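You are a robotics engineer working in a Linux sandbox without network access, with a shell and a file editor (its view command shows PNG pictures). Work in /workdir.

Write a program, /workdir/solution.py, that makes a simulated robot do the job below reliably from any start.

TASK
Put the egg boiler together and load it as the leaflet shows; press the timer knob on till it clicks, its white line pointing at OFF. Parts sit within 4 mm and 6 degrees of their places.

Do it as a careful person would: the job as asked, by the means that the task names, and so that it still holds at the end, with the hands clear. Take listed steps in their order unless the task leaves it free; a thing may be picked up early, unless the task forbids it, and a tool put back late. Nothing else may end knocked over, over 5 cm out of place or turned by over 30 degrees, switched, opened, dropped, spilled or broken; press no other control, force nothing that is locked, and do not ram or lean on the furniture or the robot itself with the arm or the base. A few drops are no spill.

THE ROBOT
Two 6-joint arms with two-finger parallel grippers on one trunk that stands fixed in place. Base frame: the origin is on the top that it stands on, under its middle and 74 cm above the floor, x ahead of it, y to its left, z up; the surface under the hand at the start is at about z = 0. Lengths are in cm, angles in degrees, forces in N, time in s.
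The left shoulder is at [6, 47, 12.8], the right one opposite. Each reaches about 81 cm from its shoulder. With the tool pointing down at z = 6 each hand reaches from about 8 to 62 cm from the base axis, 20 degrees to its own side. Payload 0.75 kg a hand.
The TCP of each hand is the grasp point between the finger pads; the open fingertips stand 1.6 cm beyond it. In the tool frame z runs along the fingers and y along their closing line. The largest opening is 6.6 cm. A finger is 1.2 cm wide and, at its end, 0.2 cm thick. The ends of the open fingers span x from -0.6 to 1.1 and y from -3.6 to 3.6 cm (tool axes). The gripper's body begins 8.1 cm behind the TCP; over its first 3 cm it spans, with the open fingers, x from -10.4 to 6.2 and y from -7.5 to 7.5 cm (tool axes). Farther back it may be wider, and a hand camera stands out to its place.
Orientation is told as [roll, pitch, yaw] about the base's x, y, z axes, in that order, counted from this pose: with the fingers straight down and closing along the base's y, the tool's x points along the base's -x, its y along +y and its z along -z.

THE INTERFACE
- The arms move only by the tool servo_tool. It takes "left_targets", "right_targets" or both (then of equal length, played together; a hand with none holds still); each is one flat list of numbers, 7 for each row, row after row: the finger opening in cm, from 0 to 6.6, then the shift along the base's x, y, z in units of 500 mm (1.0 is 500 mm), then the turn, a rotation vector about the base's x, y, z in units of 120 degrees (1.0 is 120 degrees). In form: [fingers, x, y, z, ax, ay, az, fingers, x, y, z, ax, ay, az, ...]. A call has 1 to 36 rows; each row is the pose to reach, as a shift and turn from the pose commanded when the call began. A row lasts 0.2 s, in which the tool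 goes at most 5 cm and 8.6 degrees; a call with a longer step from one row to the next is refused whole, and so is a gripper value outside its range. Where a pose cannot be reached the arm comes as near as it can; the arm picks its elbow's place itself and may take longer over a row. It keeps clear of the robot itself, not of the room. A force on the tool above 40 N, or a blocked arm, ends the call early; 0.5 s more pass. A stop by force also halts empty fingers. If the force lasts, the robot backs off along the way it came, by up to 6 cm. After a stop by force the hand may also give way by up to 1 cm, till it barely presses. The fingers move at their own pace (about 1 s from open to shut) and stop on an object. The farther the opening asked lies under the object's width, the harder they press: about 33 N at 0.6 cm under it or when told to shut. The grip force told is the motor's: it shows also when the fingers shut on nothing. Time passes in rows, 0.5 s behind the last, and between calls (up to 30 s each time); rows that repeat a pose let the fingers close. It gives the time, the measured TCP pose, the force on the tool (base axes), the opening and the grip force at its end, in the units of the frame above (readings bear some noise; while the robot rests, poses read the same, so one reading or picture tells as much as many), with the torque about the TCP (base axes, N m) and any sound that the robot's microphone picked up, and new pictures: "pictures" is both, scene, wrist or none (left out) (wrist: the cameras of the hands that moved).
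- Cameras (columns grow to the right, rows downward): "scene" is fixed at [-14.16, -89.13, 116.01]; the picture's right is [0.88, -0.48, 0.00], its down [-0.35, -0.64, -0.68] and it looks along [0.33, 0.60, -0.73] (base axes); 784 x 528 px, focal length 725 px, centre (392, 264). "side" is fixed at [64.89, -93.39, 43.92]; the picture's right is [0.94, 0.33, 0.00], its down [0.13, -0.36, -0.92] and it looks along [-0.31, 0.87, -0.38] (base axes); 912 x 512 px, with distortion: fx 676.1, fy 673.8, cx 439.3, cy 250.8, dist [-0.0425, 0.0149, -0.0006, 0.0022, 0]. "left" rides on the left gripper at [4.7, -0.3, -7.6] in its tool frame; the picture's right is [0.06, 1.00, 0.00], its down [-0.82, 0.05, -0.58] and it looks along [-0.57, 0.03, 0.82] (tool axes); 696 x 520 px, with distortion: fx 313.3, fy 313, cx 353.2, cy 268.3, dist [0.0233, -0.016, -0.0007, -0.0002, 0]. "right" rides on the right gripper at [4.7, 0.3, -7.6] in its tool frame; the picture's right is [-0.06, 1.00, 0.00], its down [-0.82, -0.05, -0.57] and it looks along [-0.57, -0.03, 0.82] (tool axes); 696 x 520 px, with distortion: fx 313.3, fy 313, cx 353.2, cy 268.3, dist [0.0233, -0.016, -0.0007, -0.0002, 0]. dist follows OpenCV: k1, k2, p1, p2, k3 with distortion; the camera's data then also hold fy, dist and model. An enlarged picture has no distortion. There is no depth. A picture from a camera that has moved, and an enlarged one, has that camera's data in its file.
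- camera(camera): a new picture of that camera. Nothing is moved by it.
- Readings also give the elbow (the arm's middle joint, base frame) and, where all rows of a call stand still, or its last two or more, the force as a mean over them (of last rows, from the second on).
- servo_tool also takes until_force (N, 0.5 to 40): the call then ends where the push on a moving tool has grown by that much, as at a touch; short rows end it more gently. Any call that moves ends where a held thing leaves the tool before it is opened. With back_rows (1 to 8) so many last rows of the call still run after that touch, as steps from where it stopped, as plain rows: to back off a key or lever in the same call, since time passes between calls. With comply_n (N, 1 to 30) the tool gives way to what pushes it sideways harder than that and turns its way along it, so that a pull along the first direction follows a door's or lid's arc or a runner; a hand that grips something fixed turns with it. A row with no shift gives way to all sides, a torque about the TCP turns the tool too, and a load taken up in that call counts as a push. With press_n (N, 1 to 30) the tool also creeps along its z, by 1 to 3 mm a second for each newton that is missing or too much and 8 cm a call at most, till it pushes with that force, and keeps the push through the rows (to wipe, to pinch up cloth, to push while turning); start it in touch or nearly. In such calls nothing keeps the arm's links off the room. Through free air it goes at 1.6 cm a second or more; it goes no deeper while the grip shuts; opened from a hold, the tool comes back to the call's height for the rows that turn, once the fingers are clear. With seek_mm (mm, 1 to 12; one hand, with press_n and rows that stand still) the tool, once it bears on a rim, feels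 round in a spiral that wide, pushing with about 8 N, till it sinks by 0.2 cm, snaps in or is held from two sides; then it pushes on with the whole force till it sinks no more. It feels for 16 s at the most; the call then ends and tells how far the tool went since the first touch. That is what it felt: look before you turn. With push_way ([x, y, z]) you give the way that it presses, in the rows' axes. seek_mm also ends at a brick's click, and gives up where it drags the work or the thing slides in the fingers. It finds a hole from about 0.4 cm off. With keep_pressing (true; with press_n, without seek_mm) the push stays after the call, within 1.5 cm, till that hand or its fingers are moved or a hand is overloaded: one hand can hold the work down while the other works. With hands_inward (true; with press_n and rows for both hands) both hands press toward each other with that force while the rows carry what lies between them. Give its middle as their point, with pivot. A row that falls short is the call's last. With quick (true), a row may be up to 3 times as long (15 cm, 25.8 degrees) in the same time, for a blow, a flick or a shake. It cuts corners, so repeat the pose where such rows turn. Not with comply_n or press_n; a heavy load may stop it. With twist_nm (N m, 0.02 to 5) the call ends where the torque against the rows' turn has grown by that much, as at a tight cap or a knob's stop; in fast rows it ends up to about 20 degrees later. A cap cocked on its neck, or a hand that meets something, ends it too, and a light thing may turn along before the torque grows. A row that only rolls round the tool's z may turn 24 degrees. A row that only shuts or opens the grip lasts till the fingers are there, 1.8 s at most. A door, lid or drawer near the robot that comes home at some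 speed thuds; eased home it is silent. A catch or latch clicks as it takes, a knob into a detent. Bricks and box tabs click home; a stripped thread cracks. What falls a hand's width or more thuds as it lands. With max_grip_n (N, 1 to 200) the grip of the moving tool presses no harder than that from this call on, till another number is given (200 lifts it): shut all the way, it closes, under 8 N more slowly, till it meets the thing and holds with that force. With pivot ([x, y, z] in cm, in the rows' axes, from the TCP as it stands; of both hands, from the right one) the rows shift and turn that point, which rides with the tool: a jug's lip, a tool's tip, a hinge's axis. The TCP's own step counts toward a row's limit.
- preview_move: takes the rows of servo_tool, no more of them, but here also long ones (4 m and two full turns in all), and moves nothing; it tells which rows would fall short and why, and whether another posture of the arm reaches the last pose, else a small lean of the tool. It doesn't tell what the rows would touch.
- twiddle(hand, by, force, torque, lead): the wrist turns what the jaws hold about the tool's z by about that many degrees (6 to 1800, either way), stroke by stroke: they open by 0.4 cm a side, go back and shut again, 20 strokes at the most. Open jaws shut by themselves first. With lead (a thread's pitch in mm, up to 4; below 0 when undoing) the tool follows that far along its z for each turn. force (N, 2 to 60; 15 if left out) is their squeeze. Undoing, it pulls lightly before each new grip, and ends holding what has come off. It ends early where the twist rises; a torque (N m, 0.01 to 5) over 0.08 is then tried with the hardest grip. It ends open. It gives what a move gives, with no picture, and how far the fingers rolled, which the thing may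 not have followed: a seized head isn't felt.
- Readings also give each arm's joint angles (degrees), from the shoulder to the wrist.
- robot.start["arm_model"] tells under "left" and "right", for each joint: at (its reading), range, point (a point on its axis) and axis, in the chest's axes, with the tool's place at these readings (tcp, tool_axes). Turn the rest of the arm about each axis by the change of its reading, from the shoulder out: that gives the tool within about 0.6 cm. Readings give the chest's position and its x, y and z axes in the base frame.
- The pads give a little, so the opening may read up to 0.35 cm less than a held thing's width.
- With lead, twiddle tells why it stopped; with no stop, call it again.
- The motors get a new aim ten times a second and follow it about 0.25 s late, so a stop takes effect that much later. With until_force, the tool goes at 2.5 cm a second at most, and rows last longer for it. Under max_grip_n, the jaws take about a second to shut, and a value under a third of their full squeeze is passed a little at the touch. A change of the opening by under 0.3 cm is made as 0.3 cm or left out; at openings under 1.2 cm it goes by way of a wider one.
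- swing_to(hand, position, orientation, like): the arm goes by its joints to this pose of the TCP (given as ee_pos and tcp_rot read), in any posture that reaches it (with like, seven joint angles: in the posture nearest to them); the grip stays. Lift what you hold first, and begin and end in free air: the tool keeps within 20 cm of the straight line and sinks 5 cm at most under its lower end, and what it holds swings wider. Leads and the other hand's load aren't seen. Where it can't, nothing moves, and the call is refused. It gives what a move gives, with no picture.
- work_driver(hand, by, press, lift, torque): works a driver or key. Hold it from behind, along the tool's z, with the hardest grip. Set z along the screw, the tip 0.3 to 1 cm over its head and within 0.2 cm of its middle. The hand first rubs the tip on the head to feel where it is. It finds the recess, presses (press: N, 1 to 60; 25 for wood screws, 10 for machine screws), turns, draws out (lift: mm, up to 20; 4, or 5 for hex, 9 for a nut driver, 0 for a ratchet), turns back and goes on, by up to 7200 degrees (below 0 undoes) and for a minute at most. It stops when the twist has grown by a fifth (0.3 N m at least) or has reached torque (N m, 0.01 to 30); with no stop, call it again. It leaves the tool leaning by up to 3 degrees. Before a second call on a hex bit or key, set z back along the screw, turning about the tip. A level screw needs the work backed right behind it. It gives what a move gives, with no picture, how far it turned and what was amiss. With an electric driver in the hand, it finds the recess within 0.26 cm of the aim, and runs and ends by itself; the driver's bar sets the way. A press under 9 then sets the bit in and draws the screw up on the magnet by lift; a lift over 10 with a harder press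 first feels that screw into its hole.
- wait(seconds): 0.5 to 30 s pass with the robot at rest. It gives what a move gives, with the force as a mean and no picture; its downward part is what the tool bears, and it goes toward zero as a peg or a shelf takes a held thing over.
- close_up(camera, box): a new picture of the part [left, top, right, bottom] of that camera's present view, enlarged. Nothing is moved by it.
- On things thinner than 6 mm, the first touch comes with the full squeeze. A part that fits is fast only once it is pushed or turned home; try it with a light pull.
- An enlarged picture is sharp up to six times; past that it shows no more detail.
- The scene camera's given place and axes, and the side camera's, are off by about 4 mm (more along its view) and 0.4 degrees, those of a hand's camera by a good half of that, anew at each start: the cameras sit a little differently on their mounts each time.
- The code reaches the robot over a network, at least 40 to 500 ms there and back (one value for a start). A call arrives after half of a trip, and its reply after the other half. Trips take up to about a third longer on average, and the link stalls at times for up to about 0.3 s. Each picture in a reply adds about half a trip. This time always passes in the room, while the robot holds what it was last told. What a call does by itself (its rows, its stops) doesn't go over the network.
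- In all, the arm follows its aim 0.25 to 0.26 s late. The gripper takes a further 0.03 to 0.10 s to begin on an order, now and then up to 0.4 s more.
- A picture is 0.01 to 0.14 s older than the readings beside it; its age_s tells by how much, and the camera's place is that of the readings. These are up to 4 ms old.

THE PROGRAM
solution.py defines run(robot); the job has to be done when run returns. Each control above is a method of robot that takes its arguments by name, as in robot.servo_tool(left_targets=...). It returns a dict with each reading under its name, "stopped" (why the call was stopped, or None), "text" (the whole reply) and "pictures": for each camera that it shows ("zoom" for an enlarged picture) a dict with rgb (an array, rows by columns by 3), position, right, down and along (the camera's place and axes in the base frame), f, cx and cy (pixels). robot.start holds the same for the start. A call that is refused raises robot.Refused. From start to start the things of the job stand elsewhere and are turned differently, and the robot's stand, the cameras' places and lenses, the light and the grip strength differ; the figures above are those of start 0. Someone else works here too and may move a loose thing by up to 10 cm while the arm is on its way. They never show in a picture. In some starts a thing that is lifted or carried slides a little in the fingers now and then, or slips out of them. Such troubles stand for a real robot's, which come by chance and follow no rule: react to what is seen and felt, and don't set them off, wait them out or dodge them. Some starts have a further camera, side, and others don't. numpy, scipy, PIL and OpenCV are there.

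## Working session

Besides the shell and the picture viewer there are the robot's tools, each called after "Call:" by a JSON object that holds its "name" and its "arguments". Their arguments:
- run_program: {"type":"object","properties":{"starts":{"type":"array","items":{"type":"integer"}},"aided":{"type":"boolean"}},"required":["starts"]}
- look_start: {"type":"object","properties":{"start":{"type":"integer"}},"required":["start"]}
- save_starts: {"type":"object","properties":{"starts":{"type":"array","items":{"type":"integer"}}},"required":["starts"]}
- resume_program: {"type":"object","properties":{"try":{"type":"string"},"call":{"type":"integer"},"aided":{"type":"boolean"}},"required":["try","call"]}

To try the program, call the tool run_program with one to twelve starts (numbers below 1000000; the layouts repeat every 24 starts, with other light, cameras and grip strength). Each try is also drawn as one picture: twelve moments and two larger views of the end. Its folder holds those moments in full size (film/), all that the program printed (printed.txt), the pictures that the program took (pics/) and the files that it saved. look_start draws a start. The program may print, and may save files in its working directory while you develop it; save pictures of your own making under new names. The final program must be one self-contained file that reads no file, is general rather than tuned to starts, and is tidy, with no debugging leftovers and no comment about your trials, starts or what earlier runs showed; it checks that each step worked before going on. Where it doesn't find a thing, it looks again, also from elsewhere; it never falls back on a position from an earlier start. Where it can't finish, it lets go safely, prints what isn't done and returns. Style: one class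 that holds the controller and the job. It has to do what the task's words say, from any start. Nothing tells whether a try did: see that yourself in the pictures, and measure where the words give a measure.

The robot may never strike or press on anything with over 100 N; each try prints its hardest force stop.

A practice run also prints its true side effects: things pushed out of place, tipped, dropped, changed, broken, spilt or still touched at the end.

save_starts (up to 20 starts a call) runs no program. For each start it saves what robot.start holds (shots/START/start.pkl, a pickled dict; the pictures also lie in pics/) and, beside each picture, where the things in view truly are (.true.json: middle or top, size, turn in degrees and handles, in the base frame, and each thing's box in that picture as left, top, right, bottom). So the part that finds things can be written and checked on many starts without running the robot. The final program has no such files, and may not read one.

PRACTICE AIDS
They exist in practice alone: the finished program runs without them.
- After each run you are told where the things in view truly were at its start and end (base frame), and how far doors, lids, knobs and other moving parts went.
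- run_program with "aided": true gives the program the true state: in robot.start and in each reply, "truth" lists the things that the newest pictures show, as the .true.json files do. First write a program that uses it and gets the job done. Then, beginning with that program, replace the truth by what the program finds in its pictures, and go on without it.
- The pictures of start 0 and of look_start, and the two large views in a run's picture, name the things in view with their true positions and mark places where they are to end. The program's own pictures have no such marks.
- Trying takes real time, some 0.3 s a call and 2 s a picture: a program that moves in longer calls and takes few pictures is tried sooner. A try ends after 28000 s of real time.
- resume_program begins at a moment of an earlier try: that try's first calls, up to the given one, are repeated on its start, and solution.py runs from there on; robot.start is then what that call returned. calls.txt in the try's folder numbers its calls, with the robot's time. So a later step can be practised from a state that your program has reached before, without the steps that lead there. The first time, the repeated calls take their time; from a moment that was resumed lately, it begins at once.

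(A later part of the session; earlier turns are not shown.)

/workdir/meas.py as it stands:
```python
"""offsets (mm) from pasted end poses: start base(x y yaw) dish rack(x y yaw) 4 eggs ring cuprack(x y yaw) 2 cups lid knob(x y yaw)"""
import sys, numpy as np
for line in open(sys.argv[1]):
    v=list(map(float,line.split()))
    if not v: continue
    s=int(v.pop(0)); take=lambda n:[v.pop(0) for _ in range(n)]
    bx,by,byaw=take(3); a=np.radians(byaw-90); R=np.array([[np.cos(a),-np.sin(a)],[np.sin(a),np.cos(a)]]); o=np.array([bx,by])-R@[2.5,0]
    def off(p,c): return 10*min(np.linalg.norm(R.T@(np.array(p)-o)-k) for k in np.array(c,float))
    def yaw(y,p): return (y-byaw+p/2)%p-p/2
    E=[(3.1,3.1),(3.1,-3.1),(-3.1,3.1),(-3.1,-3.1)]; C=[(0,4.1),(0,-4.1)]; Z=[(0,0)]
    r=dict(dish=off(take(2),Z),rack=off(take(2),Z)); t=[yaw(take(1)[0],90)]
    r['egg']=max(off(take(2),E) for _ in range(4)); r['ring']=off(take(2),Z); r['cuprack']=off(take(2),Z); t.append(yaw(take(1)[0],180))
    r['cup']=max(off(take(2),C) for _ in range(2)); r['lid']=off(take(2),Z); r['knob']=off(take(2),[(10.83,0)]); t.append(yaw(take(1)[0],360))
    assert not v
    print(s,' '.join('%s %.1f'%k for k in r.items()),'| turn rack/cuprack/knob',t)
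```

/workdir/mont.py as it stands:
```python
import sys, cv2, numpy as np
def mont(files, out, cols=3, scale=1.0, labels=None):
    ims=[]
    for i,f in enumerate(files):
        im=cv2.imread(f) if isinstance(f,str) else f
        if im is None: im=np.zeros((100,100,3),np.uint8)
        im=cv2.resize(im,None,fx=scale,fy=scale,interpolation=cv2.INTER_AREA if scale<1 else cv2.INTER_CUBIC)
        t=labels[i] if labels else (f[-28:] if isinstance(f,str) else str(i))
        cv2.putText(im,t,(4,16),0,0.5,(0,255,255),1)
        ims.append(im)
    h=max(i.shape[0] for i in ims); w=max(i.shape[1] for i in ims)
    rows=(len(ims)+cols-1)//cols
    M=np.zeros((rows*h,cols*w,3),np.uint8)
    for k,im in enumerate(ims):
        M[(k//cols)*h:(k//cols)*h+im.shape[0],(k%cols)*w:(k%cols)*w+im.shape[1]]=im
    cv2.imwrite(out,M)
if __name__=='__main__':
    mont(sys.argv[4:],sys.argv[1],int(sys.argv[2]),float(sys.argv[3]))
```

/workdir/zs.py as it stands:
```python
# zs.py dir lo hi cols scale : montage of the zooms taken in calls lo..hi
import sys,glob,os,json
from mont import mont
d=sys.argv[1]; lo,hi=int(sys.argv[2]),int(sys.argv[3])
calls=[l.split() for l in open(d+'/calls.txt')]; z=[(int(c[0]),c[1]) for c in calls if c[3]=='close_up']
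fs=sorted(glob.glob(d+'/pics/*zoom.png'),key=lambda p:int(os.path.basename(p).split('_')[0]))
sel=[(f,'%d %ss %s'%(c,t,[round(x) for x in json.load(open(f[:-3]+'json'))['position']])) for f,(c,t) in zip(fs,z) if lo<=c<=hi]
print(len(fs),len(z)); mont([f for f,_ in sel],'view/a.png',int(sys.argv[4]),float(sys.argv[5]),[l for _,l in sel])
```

```bash
cd /workdir; cat > e043.txt <<'E'
167 37.8 1.8 96 35.3 1.6 35.2 1.4 -85 31.9 4.2 38.1 4.7 32.4 -2.0 38.6 -1.5 35.3 1.5 35.4 1.4 96 34.9 5.5 35.7 -2.6 35.4 1.4 46.0 2.6 97
168 36.9 -0.1 -89 39.5 -0.1 39.4 0.1 -89 36.4 -3.1 36.2 3.1 42.6 -3.0 42.4 3.2 39.5 0.0 39.6 -0.1 -89 39.6 4.0 39.6 -4.2 39.5 -0.1 28.7 -0.2 -94
170 38.2 -0.1 -86 40.8 0.1 40.7 0.0 -87 44.0 -2.9 37.4 2.9 37.8 -3.2 43.6 3.3 40.8 0.0 40.7 0.0 -87 40.5 4.1 40.9 -4.0 40.9 0.0 30.0 -0.7 -85
171 37.0 0.0 -90 39.5 0.1 39.7 0.0 -90 42.8 -3.1 36.5 3.1 42.8 3.1 36.6 -3.1 39.6 0.0 39.6 0.0 -90 39.6 4.1 39.6 -4.1 39.6 -0.1 28.7 0.0 -89
172 35.1 -0.9 -89 37.7 -0.9 37.6 -0.9 -88 34.4 2.1 40.6 2.3 40.9 -3.9 34.7 -4.1 37.7 -0.8 37.7 -0.7 -88 37.5 3.3 37.9 -4.8 37.8 -0.8 26.9 -1.0 -87
173 36.4 0.0 -93 38.8 -0.2 38.8 0.0 -93 41.8 -3.3 35.9 3.3 42.1 3.0 35.6 -2.9 38.9 -0.2 38.9 -0.2 -93 39.1 3.9 38.6 -4.3 39.0 -0.1 28.1 0.4 -90
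174 39.2 4.6 -87 41.8 4.8 41.8 4.9 -87 45.1 1.9 38.5 7.8 38.9 1.6 44.7 8.1 41.8 4.8 41.9 4.9 -87 41.7 9.0 42.1 0.8 41.8 4.7 31.0 4.2 -86
175 40.3 5.0 -87 42.8 5.1 43.0 5.0 -86 39.7 7.9 45.9 8.3 40.1 1.7 46.3 2.2 42.8 5.1 42.7 5.1 -87 42.5 9.2 42.9 1.1 42.9 5.0 32.1 4.5 -87
176 39.6 -1.3 -88 42.3 -1.3 42.2 -1.3 -179 45.4 -4.4 39.1 1.7 45.3 1.8 39.2 -4.5 42.2 -1.2 42.2 -1.2 -88 42.0 2.9 42.2 -5.3 42.2 -1.3 31.4 -1.6 -87
177 37.4 -4.9 -94 39.8 -5.0 40.0 -5.1 -94 37.1 -1.8 42.9 -8.4 43.3 -2.2 36.7 -8.0 39.9 -5.0 40.0 -5.0 -94 39.6 -9.0 40.2 -0.9 39.9 -5.1 29.1 -4.3 -95
178 38.7 -2.0 -90 41.3 -2.0 41.2 -2.1 -89 38.1 -5.2 44.3 -5.1 38.0 1.0 44.2 1.1 41.3 -2.0 41.3 -2.1 -90 41.3 1.9 41.3 -6.1 41.3 -2.1 30.5 -2.0 -88
179 37.0 0.0 -90 39.5 0.0 39.6 0.1 -90 36.5 3.2 42.7 -2.9 42.7 3.2 36.5 -3.0 39.5 -0.1 39.6 0.0 90 39.5 4.1 39.7 -4.1 39.6 0.0 28.7 0.0 -89
E
python3 meas.py e043.txt
```

```text
167 dish 0.6 rack 1.8 egg 3.0 ring 0.4 cuprack 1.6 cup 1.2 lid 1.6 knob 1.1 | turn rack/cuprack/knob [-1.0, 0.0, 1.0]
168 dish 1.1 rack 1.6 egg 1.2 ring 1.2 cuprack 2.1 cup 2.8 lid 1.1 knob 1.4 | turn rack/cuprack/knob [0.0, 0.0, -5.0]
170 dish 1.1 rack 0.7 egg 1.0 ring 1.3 cuprack 0.7 cup 1.1 lid 2.2 knob 1.1 | turn rack/cuprack/knob [-1.0, -1.0, 1.0]
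171 dish 1.0 rack 2.0 egg 2.0 ring 1.0 cuprack 1.0 cup 1.0 lid 1.4 knob 0.3 | turn rack/cuprack/knob [0.0, 0.0, 1.0]
172 dish 1.1 rack 0.4 egg 1.7 ring 1.2 cuprack 1.9 cup 2.8 lid 2.1 knob 1.4 | turn rack/cuprack/knob [1.0, 1.0, 2.0]
173 dish 1.2 rack 1.6 egg 2.0 ring 0.7 cuprack 0.7 cup 1.1 lid 1.1 knob 0.4 | turn rack/cuprack/knob [0.0, 0.0, 3.0]
174 dish 1.2 rack 2.0 egg 1.9 ring 1.2 cuprack 2.6 cup 2.8 lid 1.1 knob 1.2 | turn rack/cuprack/knob [0.0, 0.0, 1.0]
175 dish 0.3 rack 2.4 egg 2.9 ring 0.3 cuprack 1.0 cup 1.3 lid 1.7 knob 1.3 | turn rack/cuprack/knob [1.0, 0.0, 0.0]
176 dish 2.2 rack 1.3 egg 2.9 ring 1.0 cuprack 1.0 cup 0.5 lid 1.3 knob 1.3 | turn rack/cuprack/knob [-1.0, 0.0, 1.0]
177 dish 1.2 rack 1.1 egg 1.3 ring 0.7 cuprack 1.3 cup 1.6 lid 0.3 knob 0.2 | turn rack/cuprack/knob [0.0, 0.0, -1.0]
178 dish 1.0 rack 1.0 egg 1.4 ring 1.0 cuprack 1.4 cup 2.2 lid 1.4 knob 1.3 | turn rack/cuprack/knob [1.0, 0.0, 2.0]
179 dish 0.0 rack 1.4 egg 2.2 ring 1.0 cuprack 1.0 cup 2.0 lid 1.0 knob 0.3 | turn rack/cuprack/knob [0.0, 0.0, 1.0]
```

View /workdir/runs/043_start168/film.png

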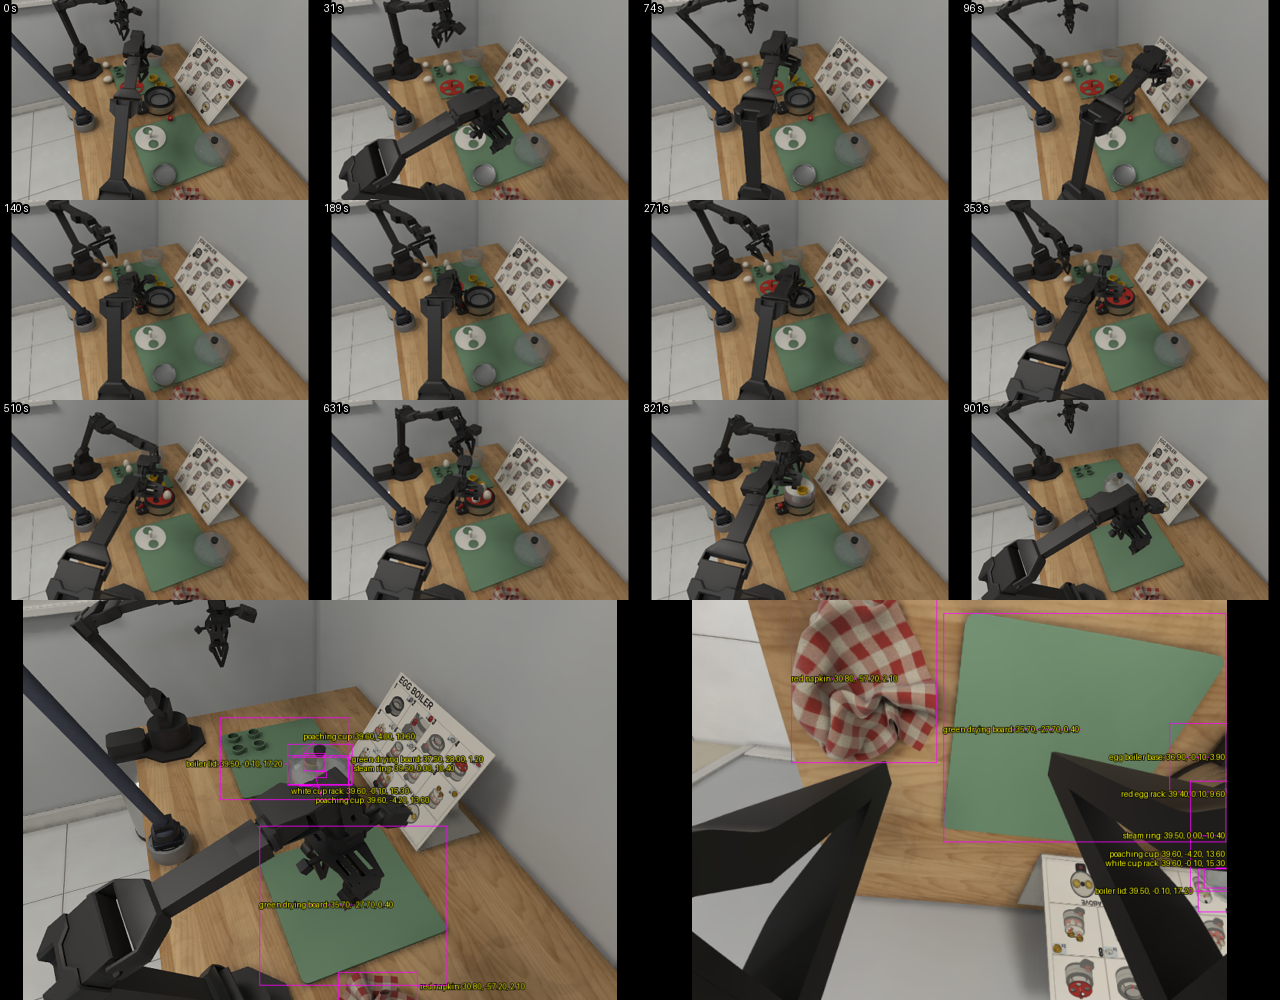

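```bash
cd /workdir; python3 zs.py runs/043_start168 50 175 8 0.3
```

```text
212 212
```

View /workdir/view/a.png

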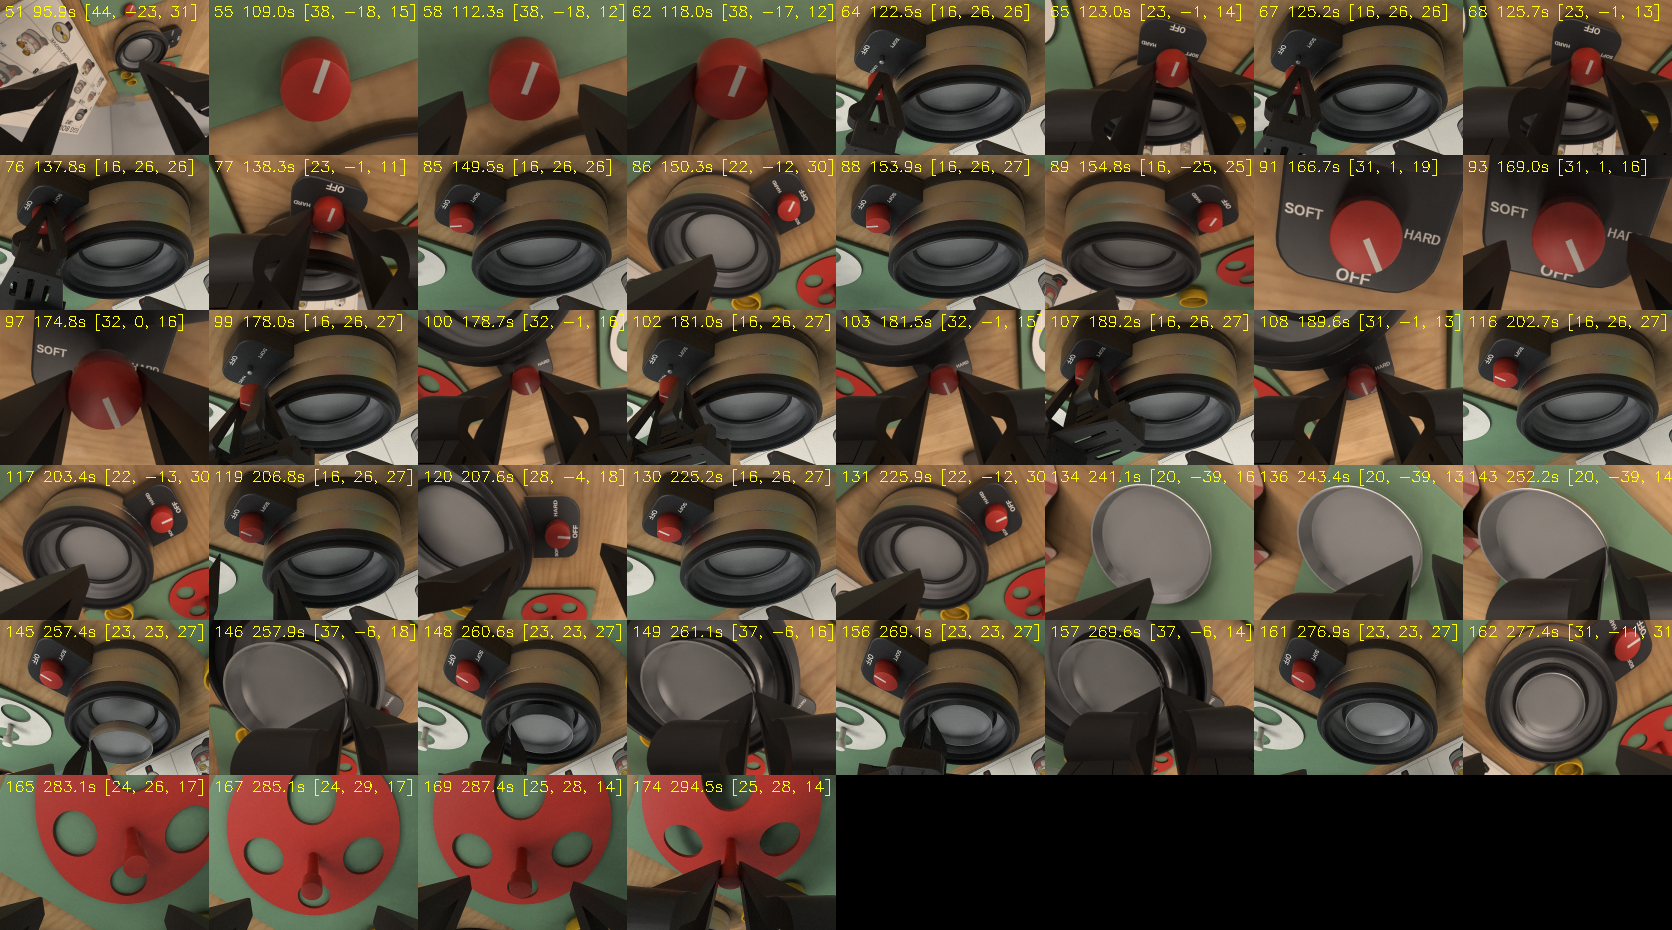

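```bash
cd /workdir; cmp solution.py runs/043_start179/solution.py && cmp solution.py runs/041_start145/solution.py && echo "identical to the tested file"
python3 - <<'E'
import ast,re
s=open('solution.py').read(); t=ast.parse(s)
names={n.id for n in ast.walk(t) if isinstance(n,ast.Name)}|{n.attr for n in ast.walk(t) if isinstance(n,ast.Attribute)}
imports=[(a.asname or a.name) for n in ast.walk(t) if isinstance(n,(ast.Import,ast.ImportFrom)) for a in n.names]
print('unused imports',[i for i in imports if i not in names])
print('unused defs',[n.name for n in ast.walk(t) if isinstance(n,ast.FunctionDef) and n.name not in names and n.name!='__init__'])
print('classes',[n.name for n in ast.walk(t) if isinstance(n,ast.ClassDef)])
print('file/truth use',re.findall(r'open\(|pickle|truth|sys\.path|imread|imwrite',s), 'prints',s.count('print('))
E
grep -c "left the tool" runs/04[13]_start*/printed.txt | grep -v ':0'; grep -l "Trying again" runs/04[13]_start*/printed.txt | wc -l
```

```text
identical to the tested file
unused imports []
unused defs []
classes ['EggBoilerJob']
file/truth use [] prints 3
runs/041_start145/printed.txt:1
runs/041_start161/printed.txt:1
runs/043_start172/printed.txt:2
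runs/043_start176/printed.txt:2
runs/043_start177/printed.txt:1
runs/043_start179/printed.txt:2
12
```

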